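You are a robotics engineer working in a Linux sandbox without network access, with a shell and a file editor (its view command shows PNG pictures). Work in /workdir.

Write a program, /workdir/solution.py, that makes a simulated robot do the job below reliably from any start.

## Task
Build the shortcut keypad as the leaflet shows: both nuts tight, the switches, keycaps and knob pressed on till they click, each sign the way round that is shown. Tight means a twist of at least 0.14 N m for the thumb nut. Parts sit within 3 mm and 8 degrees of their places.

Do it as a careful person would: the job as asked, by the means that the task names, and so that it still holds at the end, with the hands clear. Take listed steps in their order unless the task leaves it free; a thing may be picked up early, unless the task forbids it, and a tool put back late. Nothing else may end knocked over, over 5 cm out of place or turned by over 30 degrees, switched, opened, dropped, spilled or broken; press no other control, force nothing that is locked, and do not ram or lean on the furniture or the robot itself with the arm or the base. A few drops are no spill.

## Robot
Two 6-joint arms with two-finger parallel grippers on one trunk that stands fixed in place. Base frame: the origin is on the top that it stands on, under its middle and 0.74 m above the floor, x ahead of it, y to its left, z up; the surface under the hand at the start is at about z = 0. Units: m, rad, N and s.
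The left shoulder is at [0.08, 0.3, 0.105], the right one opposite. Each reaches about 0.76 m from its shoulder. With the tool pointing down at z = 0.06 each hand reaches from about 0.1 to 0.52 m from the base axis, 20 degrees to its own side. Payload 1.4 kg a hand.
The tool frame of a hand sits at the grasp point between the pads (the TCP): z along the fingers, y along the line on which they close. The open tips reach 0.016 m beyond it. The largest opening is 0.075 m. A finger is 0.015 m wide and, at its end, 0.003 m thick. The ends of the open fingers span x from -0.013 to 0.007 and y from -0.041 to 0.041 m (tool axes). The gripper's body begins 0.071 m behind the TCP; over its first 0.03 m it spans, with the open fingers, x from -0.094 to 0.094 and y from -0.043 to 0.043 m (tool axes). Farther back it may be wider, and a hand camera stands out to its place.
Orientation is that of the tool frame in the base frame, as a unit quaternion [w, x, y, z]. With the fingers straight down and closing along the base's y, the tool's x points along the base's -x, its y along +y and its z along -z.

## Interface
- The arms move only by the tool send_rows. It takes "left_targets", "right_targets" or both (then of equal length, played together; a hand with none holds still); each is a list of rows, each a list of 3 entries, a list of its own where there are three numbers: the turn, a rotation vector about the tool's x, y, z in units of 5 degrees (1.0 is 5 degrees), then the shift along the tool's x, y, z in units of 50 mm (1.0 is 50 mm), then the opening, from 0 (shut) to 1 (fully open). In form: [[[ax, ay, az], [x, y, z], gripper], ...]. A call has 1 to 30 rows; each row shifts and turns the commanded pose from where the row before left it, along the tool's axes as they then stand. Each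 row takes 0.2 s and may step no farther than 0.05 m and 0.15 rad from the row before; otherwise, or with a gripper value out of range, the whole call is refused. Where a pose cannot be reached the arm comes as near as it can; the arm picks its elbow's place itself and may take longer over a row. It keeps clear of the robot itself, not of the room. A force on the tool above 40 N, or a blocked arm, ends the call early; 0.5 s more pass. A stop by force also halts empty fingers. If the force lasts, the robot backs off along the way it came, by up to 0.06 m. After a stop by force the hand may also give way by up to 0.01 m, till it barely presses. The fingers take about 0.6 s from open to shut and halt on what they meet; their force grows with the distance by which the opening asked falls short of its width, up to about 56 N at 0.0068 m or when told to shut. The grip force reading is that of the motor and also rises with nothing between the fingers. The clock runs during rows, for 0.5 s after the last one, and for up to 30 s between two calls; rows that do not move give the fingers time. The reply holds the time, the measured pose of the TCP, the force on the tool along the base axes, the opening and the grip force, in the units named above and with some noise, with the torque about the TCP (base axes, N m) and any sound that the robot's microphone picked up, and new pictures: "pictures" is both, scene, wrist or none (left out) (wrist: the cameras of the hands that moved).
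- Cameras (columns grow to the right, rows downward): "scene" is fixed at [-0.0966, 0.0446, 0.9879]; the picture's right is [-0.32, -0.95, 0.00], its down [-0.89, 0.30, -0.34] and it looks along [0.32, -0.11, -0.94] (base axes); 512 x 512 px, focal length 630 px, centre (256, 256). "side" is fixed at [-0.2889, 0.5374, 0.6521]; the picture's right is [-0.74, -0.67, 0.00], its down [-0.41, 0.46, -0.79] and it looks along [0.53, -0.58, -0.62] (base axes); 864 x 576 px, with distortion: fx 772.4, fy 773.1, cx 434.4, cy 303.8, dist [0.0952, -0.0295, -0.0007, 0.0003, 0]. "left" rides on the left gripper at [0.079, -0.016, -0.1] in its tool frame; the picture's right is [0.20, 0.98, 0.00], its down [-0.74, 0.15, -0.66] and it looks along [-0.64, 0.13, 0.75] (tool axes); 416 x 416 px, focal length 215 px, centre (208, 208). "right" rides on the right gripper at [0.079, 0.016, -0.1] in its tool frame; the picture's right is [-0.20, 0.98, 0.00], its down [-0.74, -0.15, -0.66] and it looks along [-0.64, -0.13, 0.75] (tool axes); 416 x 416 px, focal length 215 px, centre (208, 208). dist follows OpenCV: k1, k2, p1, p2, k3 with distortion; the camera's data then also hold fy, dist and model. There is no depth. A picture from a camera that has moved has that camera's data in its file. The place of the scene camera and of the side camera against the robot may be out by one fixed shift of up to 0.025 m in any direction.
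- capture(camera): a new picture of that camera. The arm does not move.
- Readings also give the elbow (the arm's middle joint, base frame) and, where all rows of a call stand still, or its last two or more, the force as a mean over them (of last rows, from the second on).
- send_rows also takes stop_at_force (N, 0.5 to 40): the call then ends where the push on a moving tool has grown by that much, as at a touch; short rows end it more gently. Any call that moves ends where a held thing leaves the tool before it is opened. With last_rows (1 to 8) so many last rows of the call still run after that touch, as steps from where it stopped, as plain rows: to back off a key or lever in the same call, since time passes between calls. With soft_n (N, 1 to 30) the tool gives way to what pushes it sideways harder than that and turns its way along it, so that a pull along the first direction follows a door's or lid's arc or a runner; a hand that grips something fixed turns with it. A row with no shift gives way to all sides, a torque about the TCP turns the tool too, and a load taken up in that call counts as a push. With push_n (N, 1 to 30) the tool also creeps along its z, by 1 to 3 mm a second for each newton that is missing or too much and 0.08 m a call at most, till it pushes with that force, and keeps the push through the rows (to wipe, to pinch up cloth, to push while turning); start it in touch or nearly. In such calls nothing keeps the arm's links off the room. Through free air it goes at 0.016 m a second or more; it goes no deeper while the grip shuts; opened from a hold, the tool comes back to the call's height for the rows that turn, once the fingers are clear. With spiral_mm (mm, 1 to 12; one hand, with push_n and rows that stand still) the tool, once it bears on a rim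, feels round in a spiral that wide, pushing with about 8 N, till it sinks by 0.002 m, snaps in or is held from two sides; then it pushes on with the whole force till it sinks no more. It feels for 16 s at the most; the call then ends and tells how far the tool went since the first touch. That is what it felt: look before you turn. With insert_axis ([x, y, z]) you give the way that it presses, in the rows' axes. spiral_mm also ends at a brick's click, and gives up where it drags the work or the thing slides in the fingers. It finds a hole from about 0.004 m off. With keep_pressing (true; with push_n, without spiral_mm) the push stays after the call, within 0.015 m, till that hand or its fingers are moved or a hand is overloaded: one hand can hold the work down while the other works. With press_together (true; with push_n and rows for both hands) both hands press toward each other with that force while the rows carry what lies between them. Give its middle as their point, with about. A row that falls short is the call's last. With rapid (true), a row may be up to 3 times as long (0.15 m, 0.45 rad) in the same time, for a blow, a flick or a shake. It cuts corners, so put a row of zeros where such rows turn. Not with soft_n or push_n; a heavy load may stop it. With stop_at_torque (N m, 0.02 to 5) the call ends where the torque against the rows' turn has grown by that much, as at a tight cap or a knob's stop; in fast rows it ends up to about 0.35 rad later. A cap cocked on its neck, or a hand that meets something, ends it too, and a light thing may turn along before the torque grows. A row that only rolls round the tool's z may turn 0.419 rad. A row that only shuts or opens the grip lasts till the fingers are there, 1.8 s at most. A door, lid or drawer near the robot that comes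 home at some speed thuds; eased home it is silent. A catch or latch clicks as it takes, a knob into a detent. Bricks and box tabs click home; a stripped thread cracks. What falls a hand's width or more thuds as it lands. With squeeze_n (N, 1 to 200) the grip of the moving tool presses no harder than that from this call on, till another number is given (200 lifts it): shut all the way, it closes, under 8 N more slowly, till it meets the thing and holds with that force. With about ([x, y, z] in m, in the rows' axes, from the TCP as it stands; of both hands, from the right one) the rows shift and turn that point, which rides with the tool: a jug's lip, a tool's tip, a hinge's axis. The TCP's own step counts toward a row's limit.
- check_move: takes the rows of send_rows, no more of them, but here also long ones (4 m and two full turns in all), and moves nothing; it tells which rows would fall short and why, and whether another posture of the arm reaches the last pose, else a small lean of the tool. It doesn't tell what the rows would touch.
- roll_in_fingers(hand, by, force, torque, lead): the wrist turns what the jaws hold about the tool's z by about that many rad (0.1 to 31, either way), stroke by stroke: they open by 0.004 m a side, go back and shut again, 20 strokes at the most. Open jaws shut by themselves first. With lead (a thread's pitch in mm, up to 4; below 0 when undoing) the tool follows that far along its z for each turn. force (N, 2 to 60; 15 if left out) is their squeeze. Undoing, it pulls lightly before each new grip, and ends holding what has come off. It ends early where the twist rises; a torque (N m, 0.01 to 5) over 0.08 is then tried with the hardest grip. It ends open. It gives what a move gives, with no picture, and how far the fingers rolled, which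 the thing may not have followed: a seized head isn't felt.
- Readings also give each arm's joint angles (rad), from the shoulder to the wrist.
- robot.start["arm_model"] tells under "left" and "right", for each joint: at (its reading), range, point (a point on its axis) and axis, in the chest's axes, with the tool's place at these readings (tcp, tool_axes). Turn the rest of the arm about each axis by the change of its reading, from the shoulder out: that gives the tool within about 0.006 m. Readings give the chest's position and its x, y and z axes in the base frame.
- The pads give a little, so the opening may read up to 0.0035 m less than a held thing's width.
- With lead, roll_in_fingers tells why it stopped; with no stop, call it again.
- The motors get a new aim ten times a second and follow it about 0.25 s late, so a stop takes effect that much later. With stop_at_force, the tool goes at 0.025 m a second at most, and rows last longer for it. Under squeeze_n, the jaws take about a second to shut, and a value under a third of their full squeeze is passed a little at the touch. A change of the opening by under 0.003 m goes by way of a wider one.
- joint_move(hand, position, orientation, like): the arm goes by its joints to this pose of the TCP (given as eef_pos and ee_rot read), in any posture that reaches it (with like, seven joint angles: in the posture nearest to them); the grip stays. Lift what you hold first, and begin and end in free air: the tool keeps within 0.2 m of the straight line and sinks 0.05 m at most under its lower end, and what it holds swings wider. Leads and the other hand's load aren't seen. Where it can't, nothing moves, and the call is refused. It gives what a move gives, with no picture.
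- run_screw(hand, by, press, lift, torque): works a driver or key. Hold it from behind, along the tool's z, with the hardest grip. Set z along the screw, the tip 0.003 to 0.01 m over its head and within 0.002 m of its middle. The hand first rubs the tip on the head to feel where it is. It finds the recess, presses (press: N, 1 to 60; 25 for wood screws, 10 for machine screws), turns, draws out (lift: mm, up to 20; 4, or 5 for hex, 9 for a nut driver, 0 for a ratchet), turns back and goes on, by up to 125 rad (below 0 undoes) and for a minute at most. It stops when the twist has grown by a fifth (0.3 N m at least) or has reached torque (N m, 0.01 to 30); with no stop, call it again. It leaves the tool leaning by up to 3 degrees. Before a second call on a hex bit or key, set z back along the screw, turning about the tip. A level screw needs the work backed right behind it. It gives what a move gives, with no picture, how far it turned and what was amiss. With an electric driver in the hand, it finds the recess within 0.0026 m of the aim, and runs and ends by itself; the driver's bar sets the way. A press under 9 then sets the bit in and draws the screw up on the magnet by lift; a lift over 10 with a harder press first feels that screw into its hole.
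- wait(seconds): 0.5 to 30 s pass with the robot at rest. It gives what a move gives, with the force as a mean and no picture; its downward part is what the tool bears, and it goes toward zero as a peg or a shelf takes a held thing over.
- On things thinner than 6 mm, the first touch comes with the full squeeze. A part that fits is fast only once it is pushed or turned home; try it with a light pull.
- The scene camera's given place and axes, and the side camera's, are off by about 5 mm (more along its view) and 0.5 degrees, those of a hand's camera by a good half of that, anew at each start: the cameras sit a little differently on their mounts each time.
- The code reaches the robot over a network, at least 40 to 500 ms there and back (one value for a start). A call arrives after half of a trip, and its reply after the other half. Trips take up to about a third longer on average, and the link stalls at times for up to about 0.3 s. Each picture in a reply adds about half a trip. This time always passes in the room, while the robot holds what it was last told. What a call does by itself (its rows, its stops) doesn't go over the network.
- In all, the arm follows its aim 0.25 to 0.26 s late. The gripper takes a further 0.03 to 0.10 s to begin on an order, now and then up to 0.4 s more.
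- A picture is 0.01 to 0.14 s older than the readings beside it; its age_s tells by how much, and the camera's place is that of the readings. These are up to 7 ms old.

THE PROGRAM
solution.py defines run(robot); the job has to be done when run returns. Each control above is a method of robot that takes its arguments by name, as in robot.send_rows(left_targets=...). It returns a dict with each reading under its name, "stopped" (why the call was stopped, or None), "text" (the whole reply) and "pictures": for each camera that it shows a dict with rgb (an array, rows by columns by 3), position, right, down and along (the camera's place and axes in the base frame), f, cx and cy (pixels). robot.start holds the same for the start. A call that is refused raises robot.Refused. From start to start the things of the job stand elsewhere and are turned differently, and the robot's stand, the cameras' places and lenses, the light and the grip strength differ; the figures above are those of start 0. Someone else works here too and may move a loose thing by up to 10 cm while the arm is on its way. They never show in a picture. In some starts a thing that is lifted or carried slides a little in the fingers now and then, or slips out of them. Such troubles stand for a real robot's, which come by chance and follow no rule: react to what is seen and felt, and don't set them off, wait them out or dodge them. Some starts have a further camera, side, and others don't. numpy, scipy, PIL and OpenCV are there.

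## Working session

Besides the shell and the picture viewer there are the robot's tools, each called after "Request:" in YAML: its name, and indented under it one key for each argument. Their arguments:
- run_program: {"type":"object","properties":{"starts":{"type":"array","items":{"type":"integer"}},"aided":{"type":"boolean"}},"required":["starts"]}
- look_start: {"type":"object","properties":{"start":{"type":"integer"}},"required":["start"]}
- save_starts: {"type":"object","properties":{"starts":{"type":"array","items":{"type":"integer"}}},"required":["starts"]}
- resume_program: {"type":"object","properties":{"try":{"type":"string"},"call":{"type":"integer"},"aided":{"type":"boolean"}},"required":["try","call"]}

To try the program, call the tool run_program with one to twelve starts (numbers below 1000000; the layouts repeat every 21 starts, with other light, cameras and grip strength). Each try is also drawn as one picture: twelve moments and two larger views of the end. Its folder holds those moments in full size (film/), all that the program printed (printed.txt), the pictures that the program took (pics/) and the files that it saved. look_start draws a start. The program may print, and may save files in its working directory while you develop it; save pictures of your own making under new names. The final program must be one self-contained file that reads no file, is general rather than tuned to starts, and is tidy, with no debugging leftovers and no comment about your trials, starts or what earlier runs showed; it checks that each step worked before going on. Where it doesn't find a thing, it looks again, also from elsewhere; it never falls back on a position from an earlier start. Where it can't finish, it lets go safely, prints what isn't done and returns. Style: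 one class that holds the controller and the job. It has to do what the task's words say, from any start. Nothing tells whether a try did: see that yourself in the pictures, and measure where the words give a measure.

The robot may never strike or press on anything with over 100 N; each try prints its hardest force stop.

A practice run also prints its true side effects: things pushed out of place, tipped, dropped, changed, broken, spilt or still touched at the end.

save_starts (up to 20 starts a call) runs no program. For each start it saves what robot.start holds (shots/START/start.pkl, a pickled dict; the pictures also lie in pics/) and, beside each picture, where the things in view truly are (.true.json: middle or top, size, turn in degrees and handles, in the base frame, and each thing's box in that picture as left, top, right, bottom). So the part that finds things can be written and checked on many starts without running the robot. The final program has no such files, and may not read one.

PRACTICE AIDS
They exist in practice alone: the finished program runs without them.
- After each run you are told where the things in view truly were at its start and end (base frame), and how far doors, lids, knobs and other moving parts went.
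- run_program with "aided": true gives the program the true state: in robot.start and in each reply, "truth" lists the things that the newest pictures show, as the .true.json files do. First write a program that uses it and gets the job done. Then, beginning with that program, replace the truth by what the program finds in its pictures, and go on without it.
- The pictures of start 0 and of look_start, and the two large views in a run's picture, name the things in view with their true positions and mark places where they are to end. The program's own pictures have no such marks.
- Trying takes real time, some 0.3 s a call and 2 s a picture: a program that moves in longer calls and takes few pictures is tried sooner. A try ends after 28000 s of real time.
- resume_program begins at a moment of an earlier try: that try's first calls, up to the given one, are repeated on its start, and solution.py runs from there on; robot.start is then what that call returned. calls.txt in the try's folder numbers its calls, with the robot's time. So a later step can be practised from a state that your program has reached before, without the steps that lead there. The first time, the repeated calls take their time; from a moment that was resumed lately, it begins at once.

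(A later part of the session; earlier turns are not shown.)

```bash
cd /workdir; cat src/00_head.py src/10_math.py src/15_shapes.py src/20_arm.py
```

```text
"""Builds the shortcut keypad with two soft arms and their hand cameras.

Lengths are in m and angles in rad, except in the tables of shapes, which are in mm.
A pose is a 4 x 4 matrix.  The keypad's frame lies on the table midway between its studs,
with x toward the knob and y away from the wooden strip.
"""
import itertools
import re

import cv2
import numpy as np
from numpy.linalg import inv, norm
from scipy.ndimage import maximum_filter
from scipy.signal import fftconvolve
from scipy.spatial import ConvexHull, cKDTree
from scipy.spatial.transform import Rotation

MM = 1e-3
DEG = np.pi / 180
JOINTS = [0, 1, 3, 4, 5, 6]
FULL_GAP = 0.075
FLAT = [0, 0, 1, 0, 0, -1]
DOWN = np.diag([-1.0, 1.0, -1.0, 1.0])

# Friction: how far a joint trails its aim while it moves, and how far it may at rest.
SLIDE = np.array([3.5, 7, 4.5, 5, 5, 5]) * 1e-3
STICK = np.array([8, 18, 10, 13, 13, 13]) * 1e-3
BACKLASH = np.array([2.2, 0, 0, 0, 0, 0]) * 1e-3
STIFFNESS = np.array([80, 80, 80, 10, 10, 10])
LINK_MASSES = np.array([0, 1.3, 1.2, 0.4, 0.4, 0.7])

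# Errors of an arm, usual value and spread.  The rows: joint offsets, sag per N m of gravity,
# twist of the arm's foot, twist of the camera's mount.
USUAL_ERRORS = np.array([[0, 0, 24, 0, 0, 0], [0, 1.2, 0, 24, 35, 0],
                         [0, 0, 0, 0, -14, 0], [0, 0, 0, 0, 0, 0]]) * 1e-3
ERROR_SPREAD = np.array([[25, 20, 20, 55, 40, 35], [0, 1, 1.5, 6, 10, 0],
                         [8, 8, 6, 8, 8, 0], [0.4, 0.4, 0.4, 3, 3, 3]]) * 1e-3

# Joint angles of the views over the table; the same angles give the mirrored pose on the right.
SURVEY = [[-0.9, -0.4, 1.9, 1.4, 1.8, -1.7], [-0.1, -0.3, 1.9, 1.4, 1.9, -1.5],
          [0.9, 0.0, 1.8, 1.3, 2.0, -1.8], [1.1, -0.3, 1.9, 1.4, 1.7, -1.3],
          [0.9, 0.4, 1.2, 1.35, 1.6, 0.0], [0.6, -0.2, 1.9, 1.3, 1.3, 1.4],
          [0.5, -0.3, 2.0, 1.3, 1.1, 1.9], [0.3, -0.3, 2.0, 1.3, 1.3, 1.8],
          [-0.7, -0.3, 1.9, 1.0, 1.3, 1.8], [-0.9, 0.0, 1.8, 1.3, 1.1, 1.7],
          [-1.6, -0.3, 2.0, 1.3, 1.2, 1.5], [-1.3, -0.3, 1.8, 1.4, 1.3, 1.1]]
PARK = np.array([-0.9, -0.1, 1.7, 1.4, 1.57, 0.0])

# Outlines of the left hand's fingers as its camera sees them: x, outward from the pad, z.
FINGERS = np.array([[[13.1, 15.9, -47.7], [9.7, 6.2, -17.2], [5.2, 3.1, 15.2],
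                     [5.2, 0.3, 15.2], [-8.3, -0.1, 11.6], [-41.0, 0.8, -36.6]],
                    [[12.8, 13.4, -48.1], [9.5, 4.6, -16.4], [5.8, 2.9, 14.8],
                     [5.8, 0.1, 14.8], [-7.2, 0.4, 15.3], [-41.9, -0.5, -36.1]]]) * MM
# Cross sections of a finger from its tip up: z, least x, greatest x, thickness.
FINGER_SECTIONS = np.array([[15.2, -8, 5.5, 3], [-17, -29, 9.6, 5.5],
                            [-48, -46, 13, 15], [-68, -50, 16, 29]]) * MM
TIP = 15.2 * MM
PAD = -1.3 * MM
TIPS = np.array([[-1, 0, 0, PAD], [0, 1, 0, 0], [0, 0, -1, TIP], [0, 0, 0, 1]])
LOOKOUT = 52 * MM
LEAN = 9 * DEG
CRUISE = 0.085
OPENING = 15 * MM
HOVER = 35 * MM
GIVE = 0.1 * MM
TIGHT = 0.3
DIAGONALS = np.array([[1, 1], [-1, -1], [1, -1], [-1, 1]]) / np.sqrt(2)
DRAG = 3
HOPS = [(0, 0), (0, 0), (1.2, 0), (-1.2, 0), (0, 1.2), (0, -1.2), (2, 1), (-2, -1), (2, -1), (-2, 1)]


class Record:
    """A plain bundle of named values."""

    def __init__(self, **values):
        vars(self).update(values)


def turn(vector):
    """Rotation matrices of rotation vectors."""
    vector = np.asarray(vector, float)
    angle = norm(vector, axis=-1)[..., None, None] + 1e-30
    skew = np.cross(np.eye(3), vector[..., None, :]) / angle
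    return np.eye(3) + np.sin(angle) * skew + (1 - np.cos(angle)) * skew @ skew


def frame(rotation, position):
    """Poses of rotations and positions."""
    rotation, position = np.asarray(rotation, float), np.asarray(position, float)
    pose = np.zeros(np.broadcast_shapes(rotation.shape[:-2], position.shape[:-1]) + (4, 4))
    pose[..., :3, :3], pose[..., :3, 3], pose[..., 3, 3] = rotation, position, 1
    return pose


def twist(vector):
    """Poses of six numbers: a shift and a rotation vector."""
    vector = np.asarray(vector, float)
    return frame(turn(vector[..., 3:]), vector[..., :3])


def untwist(pose):
    return np.r_[pose[:3, 3], Rotation.from_matrix(pose[:3, :3]).as_rotvec()]


def level(x=0.0, y=0.0, z=0.0, yaw=0.0):
    """Poses that are only shifted and turned about z."""
    return twist(np.stack(np.broadcast_arrays(x, y, z, 0, 0, yaw), -1))


def heading(pose):
    return np.arctan2(pose[..., 1, 0], pose[..., 0, 0])


def wrap(angle):
    return (angle + np.pi) % (2 * np.pi) - np.pi


def levelled(pose):
    return level(*pose[:3, 3], heading(pose))


def at_height(pose, z):
    return level(0, 0, z - pose[2, 3]) @ pose


def backed(tool, distance):
    """A pose of the tool, drawn back along its fingers."""
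    return tool @ level(z=-distance)


def carry(pose, points):
    """The points of a frame, seen from outside it."""
    return points @ np.swapaxes(pose[..., :3, :3], -1, -2) + pose[..., None, :3, 3]


def unit(vectors):
    return vectors / (norm(vectors, axis=-1, keepdims=True) + 1e-12)


def span(half, step):
    """Even steps from -half to half."""
    return np.linspace(-half, half, 2 * round(half / step) + 1)


def grid(*ranges):
    """All combinations of the ranges' values, one row for each range."""
    return np.reshape(np.meshgrid(*ranges, indexing='ij'), (len(ranges), -1))


def edge_points(corners, counts):
    """Points spread along a line through the corners, each with the line's direction."""
    points = [a + np.outer((np.arange(n) + 1) / (n + 1), b - a)
              for a, b, n in zip(corners, corners[1:], counts)]
    return np.vstack(points), np.repeat(unit(np.diff(corners, axis=0)), counts, axis=0)


def correlate(image, kernel):
    return fftconvolve(image, kernel[::-1, ::-1].conj(), 'same').real


def oblong(length, width, z=0.0, x=0.0, y=0.0, corner=0.0):
    """The corners of a rectangle, which may be cut off."""
    a, b = length / 2, width / 2
    half = [[a, corner - b], [a, b - corner], [a - corner, b], [corner - a, b]] if corner else [[a, -b], [a, b]]
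    return np.array([[x + sign * u, y + sign * v, z] for sign in (1, -1) for u, v in half])


def circle(diameter, z=0.0, x=0.0, count=24):
    angles = np.arange(count) * 2 * np.pi / count
    return np.c_[x + diameter / 2 * np.cos(angles), diameter / 2 * np.sin(angles), np.full(count, z)]


def drawn(corners, step=1.5):
    """The edges of a flat figure: rows of point, direction, and the normals of the faces that meet there."""
    corners = np.vstack([corners, corners[0]])
    points, tangents = edge_points(corners, np.ceil(norm(np.diff(corners, axis=0), axis=1) / step).astype(int))
    return np.c_[points * MM, tangents, np.tile(FLAT, (len(points), 1))]


def solid(*rings, step=1.5):
    """The edges of the convex body round these corners; each one shows only where it is on the outline."""
    hull, rows = ConvexHull(np.vstack(rings)), []
    normals = hull.equations[:, :3]
    for face, corner in np.ndindex(hull.neighbors.shape):
        other, ends = hull.neighbors[face, corner], hull.points[np.delete(hull.simplices[face], corner)]
        if other > face and normals[face] @ normals[other] < 0.999:
            points, tangents = edge_points(ends, [int(np.ceil(norm(ends[1] - ends[0]) / step))])
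            rows.append(np.c_[points * MM, tangents, np.tile(np.r_[normals[face], normals[other]], (len(points), 1))])
    return np.vstack(rows)


def sign(*halves, upright=False):
    """The edges of a keycap's sign, from one half of each of its figures."""
    figures = [np.array(half + [(x, -y) for x, y in half[::-1] if y]) for half in halves]
    return [drawn(np.c_[figure[:, ::-1] if upright else figure, [10.2] * len(figure)], 1.2) for figure in figures]


def part(name, kind, colour, x=0.0, edges=()):
    """A part, with x as its place along the keypad.  Its frame lies in the middle of its underside."""
    return Record(name=name, kind=kind, colour=np.array(colour), x=x * MM, pose=None, slot=None, done=False,
                  shape=np.vstack([*kind.edges, *edges]))


def likeness(colours, wanted):
    """How like a wanted colour these are, from 0 to 1.  Light and glare change much but the hue."""
    chroma, own = ((rgb @ np.exp(2j * np.pi / 3 * np.arange(3))) for rgb in (colours, wanted))
    change = (chroma - own) * np.exp(-1j * np.angle(own))
    shade = np.log((colours.mean(-1) + 20) / (wanted.mean() + 20))
    misfit = np.stack([change.real / (20 + 0.6 * abs(own)), change.imag / (18 + 0.12 * abs(own)), shade / 0.85])
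    return 1 / (1 + norm(misfit, axis=0) ** 4)


def kind(size, turns, edges, patch=None, handle=0, floor=0, force=3, **lengths):
    """What parts of a kind share.  So many turns leave it the same, and its patch has the part's colour.

    handle, width, tips: where along it the fingers hold it, how far apart, and how far above its underside.
    entry, seat: the height of its underside where it first meets the keypad, and where it ends.
    """
    low, high = np.array(size).T * MM
    patch = np.array(patch or size).T * MM
    return Record(middle=(low + high) / 2, half=(high - low) / 2, top=high[2], turns=turns, edges=edges,
                  patch=Record(middle=patch.mean(0), half=(patch[1] - patch[0]) / 2), long=high[0] > 0.1,
                  handle=handle * MM, floor=floor * MM, force=force,
                  **{name: length * MM for name, length in lengths.items()})


def block(length, width, height):
    return [(-length / 2, length / 2), (-width / 2, width / 2), (0, height)]


SLOTS = [-60, -36, -12, 12, 36, 60]
STUDS = [-95, 95]
BASE = kind([(-113, 113), (-45, 29), (0, 12)], 1,
            [solid(oblong(222, 72, 3, y=-8), oblong(224.7, 74, 12.7, y=-8), step=6),
             drawn(np.array([[-112, -31, 13.2], [112, -31, 13.2]]), 12),
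             *(solid(circle(13, 14.5, x, 16), circle(13, 18, x, 16), step=2) for x in STUDS),
             *(solid(circle(5.2, 19, x, 12), circle(5.2, 36.2, x, 12)) for x in STUDS)],
            patch=[(-113, 113), (-44, -31), (0, 12)], seat=0)
BOARD = kind(block(210, 44, 2), 1,
             [solid(oblong(209.8, 43.8, 0), oblong(209.8, 43.8, 2), step=5),
              *(drawn(oblong(4.5, 2.8, 2, x, 13), 2.5) for x in SLOTS),
              *(drawn(oblong(2.8, 2.8, 2, x)) for x in SLOTS[:5]),
              solid(oblong(11.3, 11.3, 2, SLOTS[5]), oblong(11.3, 11.3, 8.8, SLOTS[5]), step=2),
              solid(circle(6, 9, SLOTS[5], 12), circle(6, 18, SLOTS[5], 12), step=2),
              *(drawn(circle(13, 3.5, x, 16), 4) for x in STUDS)],
             handle=SLOTS[5], width=11.3, tips=3, floor=2, entry=37, seat=18, force=5)
PLATE = kind(block(214, 48, 4), 2,
             [drawn(oblong(214, 48, 4, corner=2), 5),
              *(drawn(oblong(14.2, 14.2, 4, x), 4) for x in SLOTS),
              *(drawn(circle(5.8, 4, x, 8), 4) for x in STUDS)], width=48, tips=-4, entry=37, seat=21, force=6)
NUT = kind(block(21, 21, 13), 0,
           [solid(circle(21.5, 3.3), circle(21.5, 12.8), step=3), drawn(circle(5.4, 12.8, 0, 8), 4)],
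           width=21.5, tips=4, entry=37, seat=29.7)
SWITCH = kind(block(15, 15, 16), 4,
              [solid(oblong(13.4, 13.4), oblong(15.8, 15.8, 8.5), oblong(12.3, 12.3, 12), step=2)],
              width=15.5, tips=6.4, entry=25, seat=19.7, force=11)
CAP = kind(block(17.5, 17.5, 11), 1,
           [solid(oblong(18.5, 18.5, corner=1), oblong(15.5, 15.5, 10, corner=1), step=2)],
           width=18, tips=3, entry=35.3, seat=31.5, force=8)
KNOB = kind(block(21, 21, 17), 0, [solid(circle(21.2), circle(21, 15.8), step=3)],
            width=21, tips=5, entry=36, seat=26, force=12)


MAST = solid(circle(100, 0, count=32), circle(100, 42, count=32), step=5)


def leaflet():
    """The parts in the order in which the leaflet has them put together."""
    return [part('base', BASE, (160, 118, 88)),
            part('board', BOARD, (66, 136, 86)),
            part('plate', PLATE, (190, 198, 205)),
            part('first nut', NUT, (122, 102, 33), STUDS[0]),
            part('second nut', NUT, (122, 102, 33), STUDS[1]),
            part('red switch', SWITCH, (173, 57, 52), SLOTS[0]),
            part('blue switch', SWITCH, (52, 101, 180), SLOTS[1]),
            part('yellow switch', SWITCH, (218, 196, 58), SLOTS[2]),
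            part('green switch', SWITCH, (55, 126, 70), SLOTS[3]),
            part('brown switch', SWITCH, (115, 83, 61), SLOTS[4]),
            part('teal keycap', CAP, (70, 156, 155), SLOTS[0],
                 sign([(-4.2, 3.7), (-2.2, 3.7)], [(-2.6, 0), (3.9, 3.9)])),
            part('orange keycap', CAP, (233, 141, 60), SLOTS[1], sign([(-2.5, 3.4), (3.9, 0)])),
            part('purple keycap', CAP, (135, 105, 186), SLOTS[2],
                 sign([(-5.1, 3.8), (0.2, 0)], [(-0.4, 3.8), (5.2, 0)])),
            part('pink keycap', CAP, (236, 164, 194), SLOTS[3], sign([(-3.8, 1.5), (-1.2, 1.5), (2.8, 4.2)])),
            part('cream keycap', CAP, (210, 210, 196), SLOTS[4],
                 sign([(-3.7, 4.2), (-2.3, 4.2)], [(-0.6, 4.1), (4.2, 0)], upright=True)),
            part('knob', KNOB, (34, 36, 40), SLOTS[5])]


class Stuck(Exception):
    """The job cannot go on."""


class Mishap(Exception):
    """A step went wrong and may be tried again."""


class KeypadBuilder:
    """The controller of both arms, and the job."""

    def __init__(self, robot):
        self.robot = robot
        self.reply = robot.start
        self.arms = [self.make_arm('left', 1), self.make_arm('right', -1)]
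        self.sounds = []
        self.sprung = False
        self.views = []
        self.things = leaflet()
        self.base, self.board, self.plate = self.things[:3]
        self.base.slot, self.base.done = np.eye(4), True
        self.fixtures = []
        self.clutter = None
        self.busy = None

    def note(self, *what):
        pass

    # ------------------------------------------------------------------ kinematics

    def make_arm(self, name, side):
        start = self.robot.start
        model, picture = start['arm_model'][name], start['pictures'][name]
        chest = np.array([0, 0, start['chest position'][2]])
        home = np.array(model['at'])[JOINTS]
        tool_axes = Rotation.from_matrix(np.array(model['tool_axes']).T).as_matrix()
        camera_axes = np.c_[picture['right'], picture['down'], picture['along']]
        camera = frame(Rotation.from_matrix(camera_axes).as_matrix(), picture['position'])
        tcp = frame(tool_axes, model['tcp'] + chest)
        lens = np.array([[picture['f'], 0, picture['cx'] - 0.5],
                         [0, picture['f'], picture['cy'] - 0.5], [0, 0, 1]])
        return Record(name=name, side=side, home=home, limits=np.array(model['range'])[JOINTS],
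                      points=np.array(model['point'])[JOINTS] + chest,
                      axes=unit(np.array(model['axis'])[JOINTS]), tcp=tcp, lens=lens,
                      mount=inv(tcp) @ camera, errors=USUAL_ERRORS.copy(), motor=home.copy(),
                      link=home.copy(), aim=home.copy(), opening=1.0, gap=FULL_GAP, load=None, hold=None)

    @staticmethod
    def chain(arm, joints):
        """The tool's pose as the motors tell it, with each joint's axis and a point on it."""
        spins = turn(arm.axes * (joints - arm.home)[..., None])
        steps = frame(spins, arm.points - (spins @ arm.points[..., None])[..., 0])
        poses = np.stack(list(itertools.accumulate(np.moveaxis(steps, -3, 0), np.matmul)), -3)
        axes = (poses[..., :3, :3] @ arm.axes[..., None])[..., 0]
        points = (poses[..., :3, :3] @ arm.points[..., None])[..., 0] + poses[..., :3, 3]
        return poses[..., 5, :, :] @ arm.tcp, axes, points

    def jacobian(self, arm, joints, offset=np.eye(4)):
        tcp, axes, points = self.chain(arm, joints)
        shifts = np.cross(axes, (tcp @ offset)[..., None, :3, 3] - points)
        return np.swapaxes(np.concatenate([shifts, axes], -1), -1, -2)

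    def tool(self, arm, joints=None, errors=None):
        """The tool's true pose: the joints are off, and they sag under the links' weight."""
        joints = arm.link if joints is None else joints
        offset, sag, foot, _ = np.moveaxis(arm.errors if errors is None else errors, -2, 0)
        tcp, axes, points = self.chain(arm, joints)
        middles = points.copy()
        middles[..., 1:3, :] = (points[..., 1:3, :] + points[..., 2:4, :]) / 2
        middles[..., 5, :] = (tcp @ [-0.04, 0, -0.12, 1])[..., :3]
        beyond = np.triu(np.tile(LINK_MASSES, (6, 1)))
        levers = beyond @ middles - beyond.sum(1)[:, None] * points
        torques = (axes * np.cross(levers, [0, 0, -9.81])).sum(-1)
        return twist(foot) @ self.chain(arm, joints + offset + sag * torques)[0]

    def solve(self, arm, goal, margin=0.03):
        """The joints that truly put the tool at the goals, and which goals they reach."""
        wrist = goal @ [-0.044, 0, -0.166, 1]
        bearing = np.arctan2(wrist[..., 1] - arm.points[0, 1], wrist[..., 0] - arm.points[0, 0])
        roll = wrap(np.arctan2(-goal[..., 0, 1], goal[..., 1, 1]) - bearing)
        joints = np.stack(np.broadcast_arrays(-bearing * arm.side, 0.3, 1.6, 1.2, 1.57, roll * arm.side), -1)
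        for _ in range(12):
            pose = self.tool(arm, joints)
            skew = np.cross(pose[..., :3, :3], goal[..., :3, :3], axis=-2).sum(-1) / 2
            error = np.concatenate([(goal - pose)[..., :3, 3], skew], -1)
            if abs(error).max() < 1e-5:
                break
            jacobian = self.jacobian(arm, joints)
            flipped = np.swapaxes(jacobian, -1, -2)
            step = np.linalg.solve(flipped @ jacobian + 1e-6 * np.eye(6), flipped @ error[..., None])[..., 0]
            joints = joints + step / np.maximum(1, abs(step).max(-1, keepdims=True) / 0.5)
        inside = (joints > arm.limits[:, 0] + margin) & (joints < arm.limits[:, 1] - margin)
        return joints, inside.all(-1) & (abs(error).max(-1) < 2e-4)

    # ------------------------------------------------------------------ motion

    def read_joints(self, arm):
        """The joint readings, made finer by the reading of the tool's pose."""
        joints = np.array(self.reply[arm.name + '_joint angles'])[JOINTS]
        w, x, y, z = self.reply[arm.name + '_ee_rot']
        pose = self.chain(arm, joints)[0]
        error = np.r_[self.reply[arm.name + '_eef_pos'] - pose[:3, 3],
                      (Rotation.from_quat([x, y, z, w]) * Rotation.from_matrix(pose[:3, :3].T)).as_rotvec()]
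        weights = 1 / np.repeat([5e-5, 6e-4], 3)
        system = self.jacobian(arm, joints) * weights[:, None]
        return joints + np.linalg.solve(system.T @ system + np.eye(6) / 5e-4 ** 2, system.T @ (error * weights))

    def rows(self, arm, path):
        poses = self.chain(arm, np.vstack([arm.aim, path]))[0]
        steps = [untwist(step) for step in inv(poses[:-1]) @ poses[1:]]
        return [[(step[3:] / (5 * DEG)).tolist(), (step[:3] / 0.05).tolist(), arm.opening] for step in steps]

    def send(self, arm, path, free=True, look=False, **options):
        """Plays joint aims, one a row.  In free air, a joint cannot trail by more than friction holds."""
        path = list(path) + [path[-1]] * look
        if len(path) > 30:
            self.send(arm, path[:24], free, **options)
            return self.send(arm, path[24:], free, look, **options)
        self.reply = self.robot.send_rows(**{arm.name + '_targets': self.rows(arm, path)},
                                          pictures='wrist' if look else 'none', **options)
        self.sounds += re.findall(r'\w+', self.reply.get('heard') or '')
        motor = self.read_joints(arm)
        moved, lag = motor - arm.motor, path[-1] - motor
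        short = any('out of reach' in key for key in self.reply)
        if self.reply['stopped']:
            lag = 0 * lag
        elif free or short:
            slid = abs(moved) > 0.003 + 2 * BACKLASH
            lag = np.clip(lag, np.where(slid & (moved > 0), 0.3 * SLIDE, -STICK),
                          np.where(slid & (moved < 0), -0.3 * SLIDE, STICK))
        arm.motor, arm.aim = motor, motor + lag
        arm.link = np.clip(arm.link, motor - BACKLASH, motor + BACKLASH)
        arm.gap = self.reply[arm.name + '_finger_gap']
        if arm.load and arm.gap < arm.load.kind.width - 5 * MM:
            raise Mishap('the %s slipped out of the fingers' % arm.load.name)
        if self.reply['stopped'] and 'stop_at_torque' not in options:
            raise Mishap('the %s arm was stopped: %s' % (arm.name, self.reply['stopped']))
        if short:
            self.note('short', [value for key, value in self.reply.items() if 'out of reach' in key])
        return self.make_view(arm) if look else None

    def route(self, arm, stops, pace=1.0):
        """Aims on straight lines in joint space, the last beyond the goal by what friction will take."""
        last = stops[-1] - ([arm.link] + list(stops))[-2]
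        stops, path = [arm.aim, *stops[:-1], stops[-1] + np.tanh(last / 0.01) * (SLIDE + BACKLASH)], []
        for start, goal in zip(stops, stops[1:]):
            poses = self.chain(arm, np.linspace(start, goal, 21))[0]
            steps = np.array([untwist(step) for step in inv(poses[:-1]) @ poses[1:]]) * 20
            count = max(norm(steps[:, :3], axis=1).max() / 0.04, norm(steps[:, 3:], axis=1).max() / 0.135)
            path += [*np.linspace(start, goal, int(count / pace) + 2)[1:], goal]
        return path[:-1]

    def glide(self, arm, joints, pace=1.0, **options):
        return self.send(arm, self.route(arm, [joints], pace), rapid=pace > 1, **options)

    def move(self, arm, pose, **options):
        return self.glide(arm, self.above(arm, pose)[0], **options)

    def above(self, arm, pose, rise=0.0):
        """The joints for poses raised by so much; where the wrist would end its range, the tool tips outward."""
        pose = level(0, 0, rise) @ pose
        across = unit(np.cross(pose[..., :3, 3] - arm.points[0], [0, 0, 1]))
        joints, reached = self.solve(arm, pose)
        for _ in range(6):
            excess = np.clip(joints[..., 3:4] - arm.limits[3, 1] + 0.05, 0, 0.3)
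            if excess.max() < 0.015:
                break
            pose = frame(turn(across * excess) @ pose[..., :3, :3], pose[..., :3, 3])
            joints, reached = self.solve(arm, pose)
        return joints, reached

    def grip(self, arm, gap, **options):
        arm.opening = float(np.clip(gap / FULL_GAP, 0, 1))
        return self.send(arm, [arm.aim], free=False, **options)

    def landing(self, arm, offset, height, joints=None):
        """The joints that bring a frame on the tool to a height by the shoulder alone."""
        joints = (arm.link if joints is None else joints).copy()
        for _ in range(3):
            joints[1] += (height - (self.tool(arm, joints) @ offset)[2, 3]) / self.jacobian(arm, joints, offset)[2, 1]
        return joints

    def hover(self, arm, offset, goal, rise, **options):
        """Goes to where the shoulder alone has to sink by so much to bring a frame on the tool to the goal."""
        joints = self.above(arm, goal @ inv(offset))[0]
        return self.glide(arm, self.landing(arm, offset, goal[2, 3] + rise, joints), **options)

    def trim(self, arm, offset, goal, tolerance, rise=0.0, band=2 * MM, lever=0.0):
        """Nudges single joints past their friction till a frame on the tool would sink onto the goal, from a
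        rise that is right within a band.  A turn about z counts by how far it moves the end of the lever."""
        for _ in range(10):
            joints = self.landing(arm, offset, goal[2, 3])
            pose, jacobian = self.tool(arm, joints) @ offset, self.jacobian(arm, joints, offset)
            error = np.r_[(goal - pose)[:3, 3], 0, 0, wrap(heading(goal) - heading(pose))]
            askew = abs(error[5]) * lever > 2 * tolerance
            step, used = np.zeros(6), [0, 1, 2] + [5] * bool(askew)
            if askew or norm(error[:2]) > tolerance:
                step[used] = np.linalg.solve(jacobian[np.ix_(used, used)], error[used])
                step[:3] *= abs(step[:3]) * norm(jacobian[:2, :3], axis=0) * [1, 0, 1] > 0.7 * tolerance
            lift = self.landing(arm, offset, goal[2, 3] + rise, arm.link + step)[1] - arm.link[1]
            step[1] = lift * (abs(lift * jacobian[2, 1]) > band)
            way, lag = np.sign(step), arm.aim - arm.motor
            self.note('  trim', error[[0, 1, 5]] / MM, lift * jacobian[2, 1] / MM, step / MM, lag / MM)
            if not step.any() or (way * lag > 2.2 * STICK).any():
                break
            slack = way * (arm.link - arm.motor) + BACKLASH
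            nudge = np.maximum(way * lag + np.maximum(0.6 * abs(step), 0.3 * SLIDE), SLIDE + slack + abs(step))
            self.send(arm, [arm.motor + np.where(step, way * nudge, lag * [1, 0.3, 0.3, 0.3, 0.3, 0.3])], free=False)

    def sink(self, arm, offset, height, force=0.0):
        """Takes a frame on the tool to a height, and so far beyond that it would push with a force.  Only the
        shoulder moves, so that friction keeps the other joints as they are."""
        height -= force * (self.jacobian(arm, arm.link, offset)[2, 1] ** 2 / STIFFNESS[1] + 0.45 * MM)
        start = arm.motor + (arm.aim - arm.motor) * [0.6, 1, 0, 0.3, 0.3, 0.3]
        end, shoulder = start.copy(), self.landing(arm, offset, height)[1]
        end[1] = shoulder + SLIDE[1] * np.sign(shoulder - arm.link[1])
        count = int(abs(height - (self.tool(arm) @ offset)[2, 3]) / (3.5 * MM)) + 2
        self.send(arm, np.linspace(start, end, count), free=False)

    def descend(self, arm, offset, height, past):
        """Sinks till a frame on the tool bears on what it should meet at a height, or is so far past it; gives
        how far past it has got."""
        for force in np.arange(4, 20, 2.5):
            self.sink(arm, offset, height, force)
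            push = self.reply[arm.name + '_wrist_force'][2]
            sunk = height - (self.tool(arm) @ offset)[2, 3] - GIVE * push
            if push > 3.3 or sunk > past:
                break
        self.note('descend', sunk / MM, force, push)
        return sunk

    def press(self, arm, pose, force, pace=0.12, aside=(0, 0), **options):
        """Aims at a pose and so far beyond it that the tool pushes down, and maybe aside, with a force."""
        joints = self.above(arm, pose)[0]
        torques = [*aside, -force] @ self.jacobian(arm, joints)[:3]
        return self.glide(arm, joints + torques * (1 / STIFFNESS + arm.errors[1]), pace, free=False, **options)
```

```bash
cd /workdir; cat src/30_camera.py src/40_find.py
```

```text
    # ------------------------------------------------------------------ pictures

    def make_view(self, arm):
        view = Record(arm=arm, image=np.asarray(self.reply['pictures'][arm.name]['rgb'], np.float32),
                      joints=arm.link.copy(), gap=arm.gap)
        self.place_view(view)
        return view

    def place_view(self, view):
        """Works out where a picture was taken from, and which of its pixels the gripper leaves free."""
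        arm = view.arm
        view.tool = self.tool(arm, view.joints)
        view.camera = view.tool @ twist(arm.errors[3]) @ arm.mount
        view.free = np.zeros(view.image.shape[:2], np.uint8)
        view.free[3:int(0.69 * len(view.free)), 3:-3] = 1
        for side, pair in itertools.product((-1, 1), zip(FINGER_SECTIONS, FINGER_SECTIONS[1:])):
            corners = [[x, side * (view.gap / 2 + y), z] for z, low, high, thick in pair
                       for x in (low - MM, high + MM) for y in (-0.6 * MM, thick + MM)]
            self.cover(view, carry(view.tool, np.array(corners) + [0, 0, MM]))

    @staticmethod
    def project(view, points):
        seen = carry(inv(view.camera), points) @ view.arm.lens.T
        return seen[..., :2] / np.maximum(seen[..., 2:], 1e-3)

    def cover(self, view, points):
        hull = cv2.convexHull(self.project(view, points).clip(-2000, 2000).astype(np.float32))
        cv2.fillConvexPoly(view.free, hull.round().astype(np.int32), 0)

    @staticmethod
    def flatten(view, plane, size, pixel):
        """The picture as if seen from straight above a plane (rows along y), and each pixel's worth."""
        width, height = size
        to_plane = np.array([[pixel, 0, -pixel * (width - 1) / 2], [0, pixel, -pixel * (height - 1) / 2],
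                             [0, 0, 0], [0, 0, 1]])
        to_camera = (inv(view.camera) @ plane @ to_plane)[:3]
        warp = view.arm.lens @ to_camera
        image = cv2.warpPerspective(view.image, warp, size, flags=cv2.WARP_INVERSE_MAP | cv2.INTER_CUBIC)
        free = cv2.warpPerspective(view.free, warp, size, flags=cv2.WARP_INVERSE_MAP | cv2.INTER_NEAREST)
        columns, rows = np.arange(width, dtype=np.float32), np.arange(height, dtype=np.float32)[:, None]
        x, y, z = (a * columns + b * rows + c for a, b, c in to_camera.astype(np.float32))
        distance = np.sqrt(x * x + y * y + z * z)
        above = (inv(plane) @ view.camera)[2, 3]
        return image, free * (z > 0) * (distance < 0.45) * np.float32(above * 0.25 ** 2) / distance ** 3

    def find_edges(self, view, points, tangents, reach):
        """For points of a model: how far off the best edge lies, along which normal, and how clear it is."""
        pixels = self.project(view, points)
        along = unit(self.project(view, points + 1e-4 * tangents) - pixels)
        normals = np.c_[along[:, 1], -along[:, 0]]
        offsets = np.arange(-reach - 1, reach + 1.01, 0.25)
        grid = pixels[:, None] + normals[:, None] * offsets[:, None]
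        profile = sum(cv2.remap(view.image, (grid + shift * along[:, None]).astype(np.float32), None,
                                cv2.INTER_CUBIC) for shift in (-0.8, 0, 0.8)) / 3
        slope, offsets = norm(profile[:, 4:] - profile[:, :-4], axis=2), offsets[3:-3]
        before, middle, after = slope[:, :-2], slope[:, 1:-1], slope[:, 2:]
        merit = (middle >= before) * (middle > after) * np.sqrt(middle) * np.exp(-0.5 * (offsets / reach) ** 2)
        best = np.arange(len(points)), merit.argmax(1)
        fraction = (before - after)[best] / np.minimum((before - 2 * middle + after)[best], -1e-6) / 2
        weight = (merit[best] > 0) * middle[best] / (middle[best] + 10)
        return offsets[best[1]] + 0.25 * fraction.clip(-1, 1), normals, weight

    def visible(self, view, shape, poses):
        """The pixels of a shape's edge points at these poses, and which of them the camera can see."""
        pixels = self.project(view, carry(poses, shape[:, :3])).clip(0, len(view.free) - 1)
        column, row = np.moveaxis(pixels.round().astype(int), -1, 0)
        sight = (inv(poses) @ view.camera)[..., None, :3, 3] - shape[:, :3]
        outline = (sight * shape[:, 6:9]).sum(-1) * (sight * shape[:, 9:]).sum(-1) < 0
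        return pixels, outline & (view.free[row, column] > 0)

    def score(self, views, shape, poses, blur=1.0):
        """How well a shape's edges lie on the pictures' edges at each of the poses, from 0 to 1."""
        total, count = 0.0, 0.05 * len(shape)
        for view in views:
            smooth = cv2.GaussianBlur(view.image, (0, 0), blur) * blur
            pixels, seen = self.visible(view, shape, poses)
            along = unit(self.project(view, carry(poses, shape[:, :3] + 1e-4 * shape[:, 3:6])) - pixels)
            down, right = (cv2.remap(slope, pixels.astype(np.float32), None, cv2.INTER_LINEAR)
                           for slope in np.gradient(smooth, axis=(0, 1)))
            across = norm(right * along[..., 1:] - down * along[..., :1], axis=-1)
            aslant = norm(right * along[..., :1] + down * along[..., 1:], axis=-1)
            total = total + (seen * np.sqrt(across / (across + 2 * aslant + 4))).sum(-1)
            count = count + seen.sum(-1)
        return (total / count) ** 2

    def search(self, views, shape, poses, spread, blur=1.0):
        """Fits a shape from the best of many rough poses; gives the pose and its score."""
        scores = np.concatenate([self.score(views, shape, part, blur)
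                                 for part in np.array_split(poses, len(poses) // 2000 + 1)])
        fits = np.array([self.track(views, shape, poses[i], spread, (3, 2, 1.5, 1.5)) for i in np.argsort(-scores)[:3]])
        scores = self.score(views, shape, fits, 0.7)
        return fits[scores.argmax()], scores.max()

    def track(self, views, shape, pose, spread, reaches):
        """Fits a shape's edges to the pictures.  The spread (mm and degrees, in the shape's frame) says how
        far the pose may be off."""
        spread = np.asarray(spread) * np.repeat([MM, DEG], 3)
        change = np.zeros(6)
        for reach in reaches:
            slopes, offsets, weights, now = [], [], [], pose @ twist(change * spread)
            for view in views:
                seen = self.visible(view, shape, now)[1]
                if seen.sum() < 4:
                    continue
                offset, normals, weight = self.find_edges(
                    view, carry(now, shape[seen, :3]), shape[seen, 3:6] @ now[:3, :3].T, reach)
                nudged = pose @ twist((change + 1e-3 * np.eye(7, 6, -1)) * spread)
                moved = (self.project(view, carry(nudged, shape[seen, :3])) * normals).sum(-1)
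                slopes.append((moved[1:] - moved[0]).T / 1e-3)
                offsets.append(offset)
                weights.append(weight)
            if not slopes:
                return pose
            slope, offset, weight = np.vstack(slopes), np.concatenate(offsets), np.concatenate(weights)
            step, scale = np.zeros(6), 0.25 * reach
            for _ in range(4):
                trust = weight / (scale ** 2 + (offset - slope @ step) ** 2)
                step = np.linalg.solve(slope.T @ (slope * trust[:, None]) + np.eye(6),
                                       slope.T @ (trust * offset) - change)
            change = change + step
        return pose @ twist(change * spread)

    # ------------------------------------------------------------------ calibration

    def calibrate_mount(self, arm):
        """Finds the camera's place on the hand from the open fingers, which all its pictures have in common."""
        views = [view for view in self.views if view.arm is arm]
        still = Record(arm=arm, image=np.median([view.image for view in views], 0), camera=arm.mount,
                       free=np.ones_like(views[0].free))
        edges = [edge_points((corners + [0, FULL_GAP / 2, 0]) * [1, side * arm.side, 1], [10, 8, 2, 3, 14])
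                 for side, corners in zip((-1, 1), FINGERS)]
        points, tangents = (np.vstack(part) for part in zip(*edges))
        seen = inv(arm.mount)
        shape = np.c_[carry(seen, points), tangents @ seen[:3, :3].T, np.tile(FLAT, (len(points), 1))]
        shifts = level(*grid(span(4.5, 0.75), span(4.5, 0.75), span(12, 1.5)) * MM)
        pose, fitting = self.search([still], shape, arm.mount @ shifts, [1, 1, 3, 0.2, 0.2, 0.2], 1.5)
        arm.mount = arm.mount @ inv(pose) @ arm.mount
        return fitting

    def match_features(self):
        """Pairs of rays from two pictures that point at the same bit of the table or of what lies on it."""
        sift = cv2.SIFT_create(600, contrastThreshold=0.008)
        found, matches = [], []
        for view in self.views:
            middle = view.camera[:2, 3] + 0.1 * view.camera[:2, 2]
            image, worth = self.flatten(view, level(*middle), (560, 560), MM)
            grey = cv2.cvtColor(image, cv2.COLOR_RGB2GRAY).clip(0, 255).astype(np.uint8)
            mask = cv2.erode((worth > 0.2).astype(np.uint8), np.ones((15, 15)), borderValue=0)
            keys = list({key.pt: key for key in sift.detect(grey, mask) if key.size < 16}.values())
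            for key in keys:
                key.angle = 0
            keys, looks = sift.compute(grey, keys)
            if len(keys) > 2:
                places = middle + (np.array([key.pt for key in keys]) - 279.75) * MM
                rays = carry(inv(view.camera), np.c_[places, np.zeros(len(keys))])
                found.append((view, places, rays, np.sqrt(looks / looks.sum(1, keepdims=True))))
        for (a, (_, places, rays, looks)), (b, other) in itertools.combinations(enumerate(found), 2):
            unlike = np.sqrt(np.maximum(2 - 2 * looks @ other[3].T, 0))
            unlike[abs(places[:, None] - other[1]).max(2) > 0.06] = 0.75
            partner, (best, second) = unlike.argmin(1), np.partition(unlike, 1, axis=1).T[:2]
            mutual = unlike.argmin(0)[partner] == np.arange(len(partner))
            for i in np.flatnonzero(mutual & (best < 0.8 * second) & (best < 0.5)):
                matches.append(((a, b), (rays[i], other[2][partner[i]])))
        return [entry[0] for entry in found], *(np.array(part) for part in zip(*matches))

    def calibrate_arms(self):
        """Fits both arms' errors so that matched rays meet, the lowest of them on the table."""
        views, pairs, rays = self.match_features()
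        spread = np.array([ERROR_SPREAD] * 2)
        basis = np.diag(spread.ravel())[spread.ravel() > 0].reshape(-1, *spread.shape)
        state = np.zeros(len(basis))
        for scale in np.array([20, 16, 12, 8, 5, 3, 2, 1.5, 1, 1, 0.7, 0.7, 0.5, 0.5]) * MM:
            nudged = state + 1e-4 * np.eye(len(state) + 1, len(state), -1)
            errors = USUAL_ERRORS + np.tensordot(nudged, basis, 1)
            cameras = np.zeros((len(errors), len(views), 4, 4))
            for arm, own in zip(self.arms, np.moveaxis(errors[:, None], 2, 0)):
                index = [i for i, view in enumerate(views) if view.arm is arm]
                joints = np.array([views[i].joints for i in index])
                cameras[:, index] = self.tool(arm, joints, own) @ twist(own[..., 3, :]) @ arm.mount
            directions = np.einsum('...ij,...j', cameras[:, :, :3, :3][:, pairs], rays)
            slants, eyes = directions[..., :2] / directions[..., 2:], cameras[:, :, :3, 3][:, pairs]
            hits = eyes[..., :2] - slants * eyes[..., 2:]
            apart, parallax = hits[:, :, 0] - hits[:, :, 1], unit(slants[:, :, 0] - slants[:, :, 1])
            misses = np.stack([(apart * parallax).sum(-1),
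                               apart[..., 0] * parallax[..., 1] - apart[..., 1] * parallax[..., 0]], -1)
            sunk, aside = misses[0].T
            height = -sunk / (norm(slants[0, :, 0] - slants[0, :, 1], axis=1) + 1e-9)
            meet = (abs(height - 0.01) < 0.025 + 5 * scale) / (1 + (aside / scale) ** 2) ** 2
            cells = np.unique((hits[0, :, 0] // 0.02).clip(-99, 99) @ [1000, 1], return_inverse=True)[1]
            meet = meet / (1 + np.bincount(cells, meet)[cells] / 15)
            low = meet / (1 + (sunk / (scale * np.where(sunk > 0, 4, 1))) ** 2) ** 2
            weight = np.c_[low, meet].ravel() / max(scale / 2, 0.5 * MM) ** 2
            slope = (misses[1:] - misses[0]).reshape(len(state), -1).T / 1e-4
            state = state - np.linalg.solve(slope.T @ (slope * weight[:, None]) + np.eye(len(state)),
                                            slope.T @ (weight * misses[0].ravel()) + state)
        for arm, own in zip(self.arms, USUAL_ERRORS + np.tensordot(state, basis, 1)):
            arm.errors = own
        return np.mean(abs(aside) < MM)

    def calibrate(self):
        fingers = [self.calibrate_mount(arm) for arm in self.arms]
        for _ in range(2):
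            for view in self.views:
                self.place_view(view)
            agreeing = self.calibrate_arms()
        for view in self.views:
            self.place_view(view)
        return fingers, agreeing

    def survey(self):
        for arm in self.arms:
            self.views.append(self.send(arm, [arm.aim], look=True))
            self.glide(arm, PARK)
        for arm in self.arms:
            for joints in SURVEY:
                self.views.append(self.glide(arm, np.array(joints), look=True))
            self.glide(arm, PARK)

    # ------------------------------------------------------------------ finding the parts

    def chart(self, views, middle, half, pixel):
        """A map of the table round a point, with the direction of its edges as a doubled angle."""
        size = tuple(int(2 * extent / pixel) for extent in np.broadcast_to(half, 2))
        total, edges, weight = 0.0, 0.0, 1e-12
        for view in views:
            image, worth = self.flatten(view, level(*middle, 9 * MM), size, pixel)
            worth = cv2.erode(worth.astype(np.float32), np.ones((3, 3))) ** 4
            down, right = np.gradient(image, axis=(0, 1))
            field = ((down - 1j * right) ** 2).sum(2) / ((down ** 2 + right ** 2).sum(2) + 50)
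            total, edges, weight = total + image * worth[..., None], edges + field * worth, weight + worth
        places = np.stack(np.meshgrid(*(pixel * (np.arange(n) - (n - 1) / 2) for n in size)), -1) + middle
        image, edges = (total / weight[..., None]).clip(0, 255).astype(np.uint8), edges / weight
        offsets = np.add.outer(1j * span(15 * MM, pixel), span(15 * MM, pixel))
        ring = np.exp(-0.5 * ((abs(offsets) - 9.5 * MM) / (2.5 * MM)) ** 2 + 2j * np.angle(offsets))
        arcs = [ring * np.exp(6 * np.cos(np.angle(offsets) - angle * DEG)) for angle in range(0, 360, 45)]
        closed = np.sort([-correlate(edges, arc / abs(arc).sum()) for arc in arcs], 0)
        return Record(image=image, plain=cv2.medianBlur(image, 7), edges=edges, seen=weight > 1e-5, places=places,
                      pixel=pixel, spots=cv2.GaussianBlur(closed[:3].mean(0), (0, 0), 1))

    @staticmethod
    def peaks(response, chart, count):
        """The rows and columns of a map's highest peaks."""
        highest = maximum_filter(response, int(20 * MM / chart.pixel))
        rows, columns = np.nonzero((response == highest) & (response > 0) & chart.seen)
        best = np.argsort(-response[rows, columns])[:count]
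        return rows[best], columns[best]

    def spot_small(self, thing, chart):
        """Rough poses where the map has the part's colour inside a small outline, and how closed that is."""
        response = chart.spots * likeness(chart.plain, thing.colour) * ~self.taken(chart.places, thing)
        best = self.peaks(response - 0.04, chart, 4)
        return zip(level(*chart.places[best].T), np.minimum(chart.spots[best] / 0.3, 1) ** 0.5)

    def spot_long(self, thing, chart):
        """Rough poses where the map has the part's colour and edges that run like its outline."""
        kind, alike = thing.kind, likeness(chart.image, thing.colour) * chart.seen
        x, y = np.meshgrid(*[span(0.135, chart.pixel)] * 2)
        yaws, responses = np.arange(0, 360 if kind is BASE else 180, 3) * DEG, []
        for yaw in yaws:
            own = np.stack([x, y], -1) @ turn([0, 0, yaw])[:2, :2]
            past = abs(own - kind.middle[:2]) - kind.half[:2]
            outline = np.exp(-0.5 * (past.max(2) / (3 * MM)) ** 2 + 2j * yaw) * np.where(past.argmax(2), 1, -2)
            outside = (abs(own - kind.patch.middle[:2]) - kind.patch.half[:2]).max(2)
            body = (outside < 0) - 0.5 * ((outside > 0) & (outside < kind.patch.half[1] / 2))
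            responses.append(correlate(chart.edges, outline / abs(outline).sum()).clip(0)
                             * correlate(alike, body / body.sum()).clip(0))
        best = self.peaks(np.max(responses, 0), chart, 3)
        return level(*chart.places[best].T, 5 * MM * (kind is not BASE), yaws[np.argmax(responses, 0)[best]])

    def taken(self, places, sought):
        """Which places on the table lie under other parts."""
        under = np.zeros(places.shape[:-1], bool)
        for thing in self.things:
            if thing is not sought and thing.pose is not None:
                own = (places - thing.pose[:2, 3]) @ thing.pose[:2, :2]
                under |= (abs(own - thing.kind.middle[:2]) < thing.kind.half[:2] + 4 * MM).all(-1)
        return under

    def best_views(self, views, point, count):
        worths = np.array([self.flatten(view, level(*point), (5, 5), 4 * MM)[1].min() for view in views])
        return [views[i] for i in np.argsort(-worths)[:count] if worths[i] > 0.3 * worths.max()]

    def examine_small(self, thing, views, rough, closed=1.0):
        """Fits a small part near a rough pose; gives how sure that is, from 0 to 1, and the pose."""
        x, y, yaw = grid(span(6, 1.5), span(6, 1.5), np.arange(0, 360 / (thing.kind.turns or 360), 15))
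        poses = level(rough[0, 3] + x * MM, rough[1, 3] + y * MM, rough[2, 3], yaw * DEG)
        fits = []
        for view in self.best_views(views, rough[:3, 3], 3):
            pose, score = self.search([view], thing.shape, poses, [2, 2, 0.5, 0.1, 0.1, 8])
            fits.append((score * self.coloured(thing, [view], pose), pose))
        if not fits:
            return 0.0, rough
        return closed * np.mean(sorted(fit[0] for fit in fits)[-2:]), max(fits, key=lambda fit: fit[0])[1]

    def examine_long(self, thing, views, rough):
        """The same for a long part, which may lie raised or aslant."""
        views = [view for view in views if self.visible(view, thing.shape, rough)[1].sum() > 40]
        views = sorted(views, key=lambda view: norm(view.camera[:3, 3] - rough[:3, 3]))[:4]
        if not views:
            return 0.0, rough
        flat = thing.kind is BASE
        x, y, z, yaw = grid(span(8, 2), span(8 if flat else 4, 2), [0] if flat else [-5, 0, 5], span(2, 2))
        spread = [3, 3, 1, 0.3, 0.3, 2] if flat else [3, 3, 4, 10, 3, 2]
        pose, score = self.search(views, thing.shape, rough @ level(x * MM, y * MM, z * MM, yaw * DEG), spread, 1.3)
        for pitch in (-24, 24) if not flat else ():
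            other = self.search(views, thing.shape, pose @ level((pitch + span(2, 1)) * MM), spread)
            if other[1] > 1.05 * score:
                pose, score = other
                break
        return score * self.coloured(thing, views, pose), pose

    def coloured(self, thing, views, pose):
        """How well the pictures show a part's colour where the part would be."""
        length, width = (thing.kind.patch.half[:2] * 1.6 / MM).astype(int)
        plane = pose @ level(*thing.kind.patch.middle[:2], min(thing.kind.top, 9 * MM))
        patches = [self.flatten(view, plane, (length, width), MM) for view in views]
        colours = np.vstack([image[worth > 0] for image, worth in patches])
        return np.percentile(likeness(colours, thing.colour), 70) if len(colours) > 20 else 0.0

    def find(self, thing, views, chart):
        """All that may be the part on a map, the surest first: how sure it is, and the pose."""
        if thing.kind.long:
            fits = [self.examine_long(thing, views, rough @ level(yaw=yaw))
                    for rough in self.spot_long(thing, chart) for yaw in (0, np.pi)[:1 + (thing.kind is BOARD)]]
        else:
            fits = [self.examine_small(thing, views, *spot) for spot in self.spot_small(thing, chart)]
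        return sorted((fit for fit in fits if fit[0] > (0.33 if thing.kind.long else 0.2)), key=lambda fit: -fit[0])

    def find_parts(self):
        """Finds what it can in the survey, and what else stands on the table."""
        wide = self.chart(self.views, (0.26, 0.0), (0.32, 0.7), 3 * MM)
        for thing in (self.plate, self.board, self.base):
            fits = self.find(thing, self.views, wide)
            thing.pose = fits[0][1] if fits else None
            if not fits and not self.locate(thing):
                raise Stuck('the %s is nowhere to be seen' % thing.name)
        near = self.chart(self.views, (0.24, self.plate.pose[1, 3]), (0.28, 0.39), 1.5 * MM)
        fits = [(*fit, thing) for thing in self.things[3:] for fit in self.find(thing, self.views, near)]
        for _, pose, thing in sorted(fits, key=lambda fit: -fit[0]):
            if thing.pose is None and not self.taken(pose[:2, 3], thing):
                thing.pose = pose
        self.find_fixtures(wide)

    def find_fixtures(self, chart):
        """Notes what to keep clear of: the robot's feet and mast, the leaflet, the next kit, and dark bars."""
        white, (x, y) = chart.image.min(2).astype(np.float32), self.plate.pose[:2, 3]
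        feet = level(*grid(x + np.arange(30, 130, 2) * MM, y, 0, span(14, 1) * DEG))
        beyond, before = (cv2.remap(white, ((carry(feet, grid(side * MM, span(0.18, 0.005), 0).T)[..., :2]
                                             - chart.places[0, 0]) / chart.pixel).astype(np.float32), None,
                                    cv2.INTER_LINEAR) for side in (5, -5))
        foot = feet[np.median(beyond - before, 1).argmax()]
        self.fixtures = [(foot @ twist([0, 0, 0, 0, 0.5, 0]) @ level(0.05, 0, 0.15), [0.05, 0.27, 0.17], 0),
                         (level(0.36, y - 0.75), [0.16, 0.36, 0.06], 0), (level(0.36, y - 0.9), [0.16, 0.36, 0.11], 0),
                         ]
        views = [view for view in self.views if self.visible(view, MAST, np.eye(4))[1].sum() > 25]
        mast = self.search(views, MAST, level(*grid(span(21, 3), span(21, 3)) * MM), [3, 3, 1, 0.1, 0.1, 0.1], 1.3)[0]
        self.fixtures += [(mast, [0, 0, height], radius) for height, radius in ((0.05, 0.051), (0.1, 0.036), (0.4, 0.025))]
        for arm in self.arms:
            foot = twist(arm.errors[2]) @ level(*arm.points[0, :2])
            self.fixtures += [(foot, [0.033, 0.1, 0.003], 0), (foot, [0, 0, 0.14], 0.04)]
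        grey = cv2.cvtColor(chart.image, cv2.COLOR_RGB2GRAY)
        under = maximum_filter(self.taken(chart.places, None), 3)
        self.clutter = cKDTree(chart.places[(grey < 0.72 * cv2.medianBlur(grey, 15)) & chart.seen & ~under])

    def locate(self, thing):
        """Looks for a part again: first round where it was, then all over the table."""
        rounds = [(self.views, (0.26, 0.0), (0.32, 0.7))]
        if thing.pose is not None:
            middle = thing.pose[:2, 3]
            nearest = sorted(self.views, key=lambda view: norm(view.camera[:2, 3] + 0.06 * view.camera[:2, 2] - middle))
            rounds.insert(0, (nearest[:5], middle, 0.14 + thing.kind.half[0]))
        for earlier, middle, half in rounds:
            views = [self.travel(view.arm, view.joints, look=True) for view in self.views if view in earlier]
            fits = self.find(thing, views, self.chart(views, middle, half, (3 if thing.kind.long else 1.5) * MM))
            if fits:
                thing.pose = fits[0][1]
                return True
        thing.pose = None
        return False

    def confirm(self, thing, view):
        """Finds a part in a close picture, near where it was; of its equal poses, keeps the nearest."""
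        examine = self.examine_long if thing.kind.long else self.examine_small
        sure, pose = examine(thing, [view], thing.pose)
        self.note('confirm', thing.name, sure, (pose - thing.pose)[:3, 3] / MM, view, thing.shape, pose)
        if sure < (0.26 if thing.kind.long else 0.18):
            return False
        step = 2 * np.pi / (thing.kind.turns or 1000)
        thing.pose = pose @ level(yaw=step * round(wrap(heading(thing.pose) - heading(pose)) / step))
        return True
```

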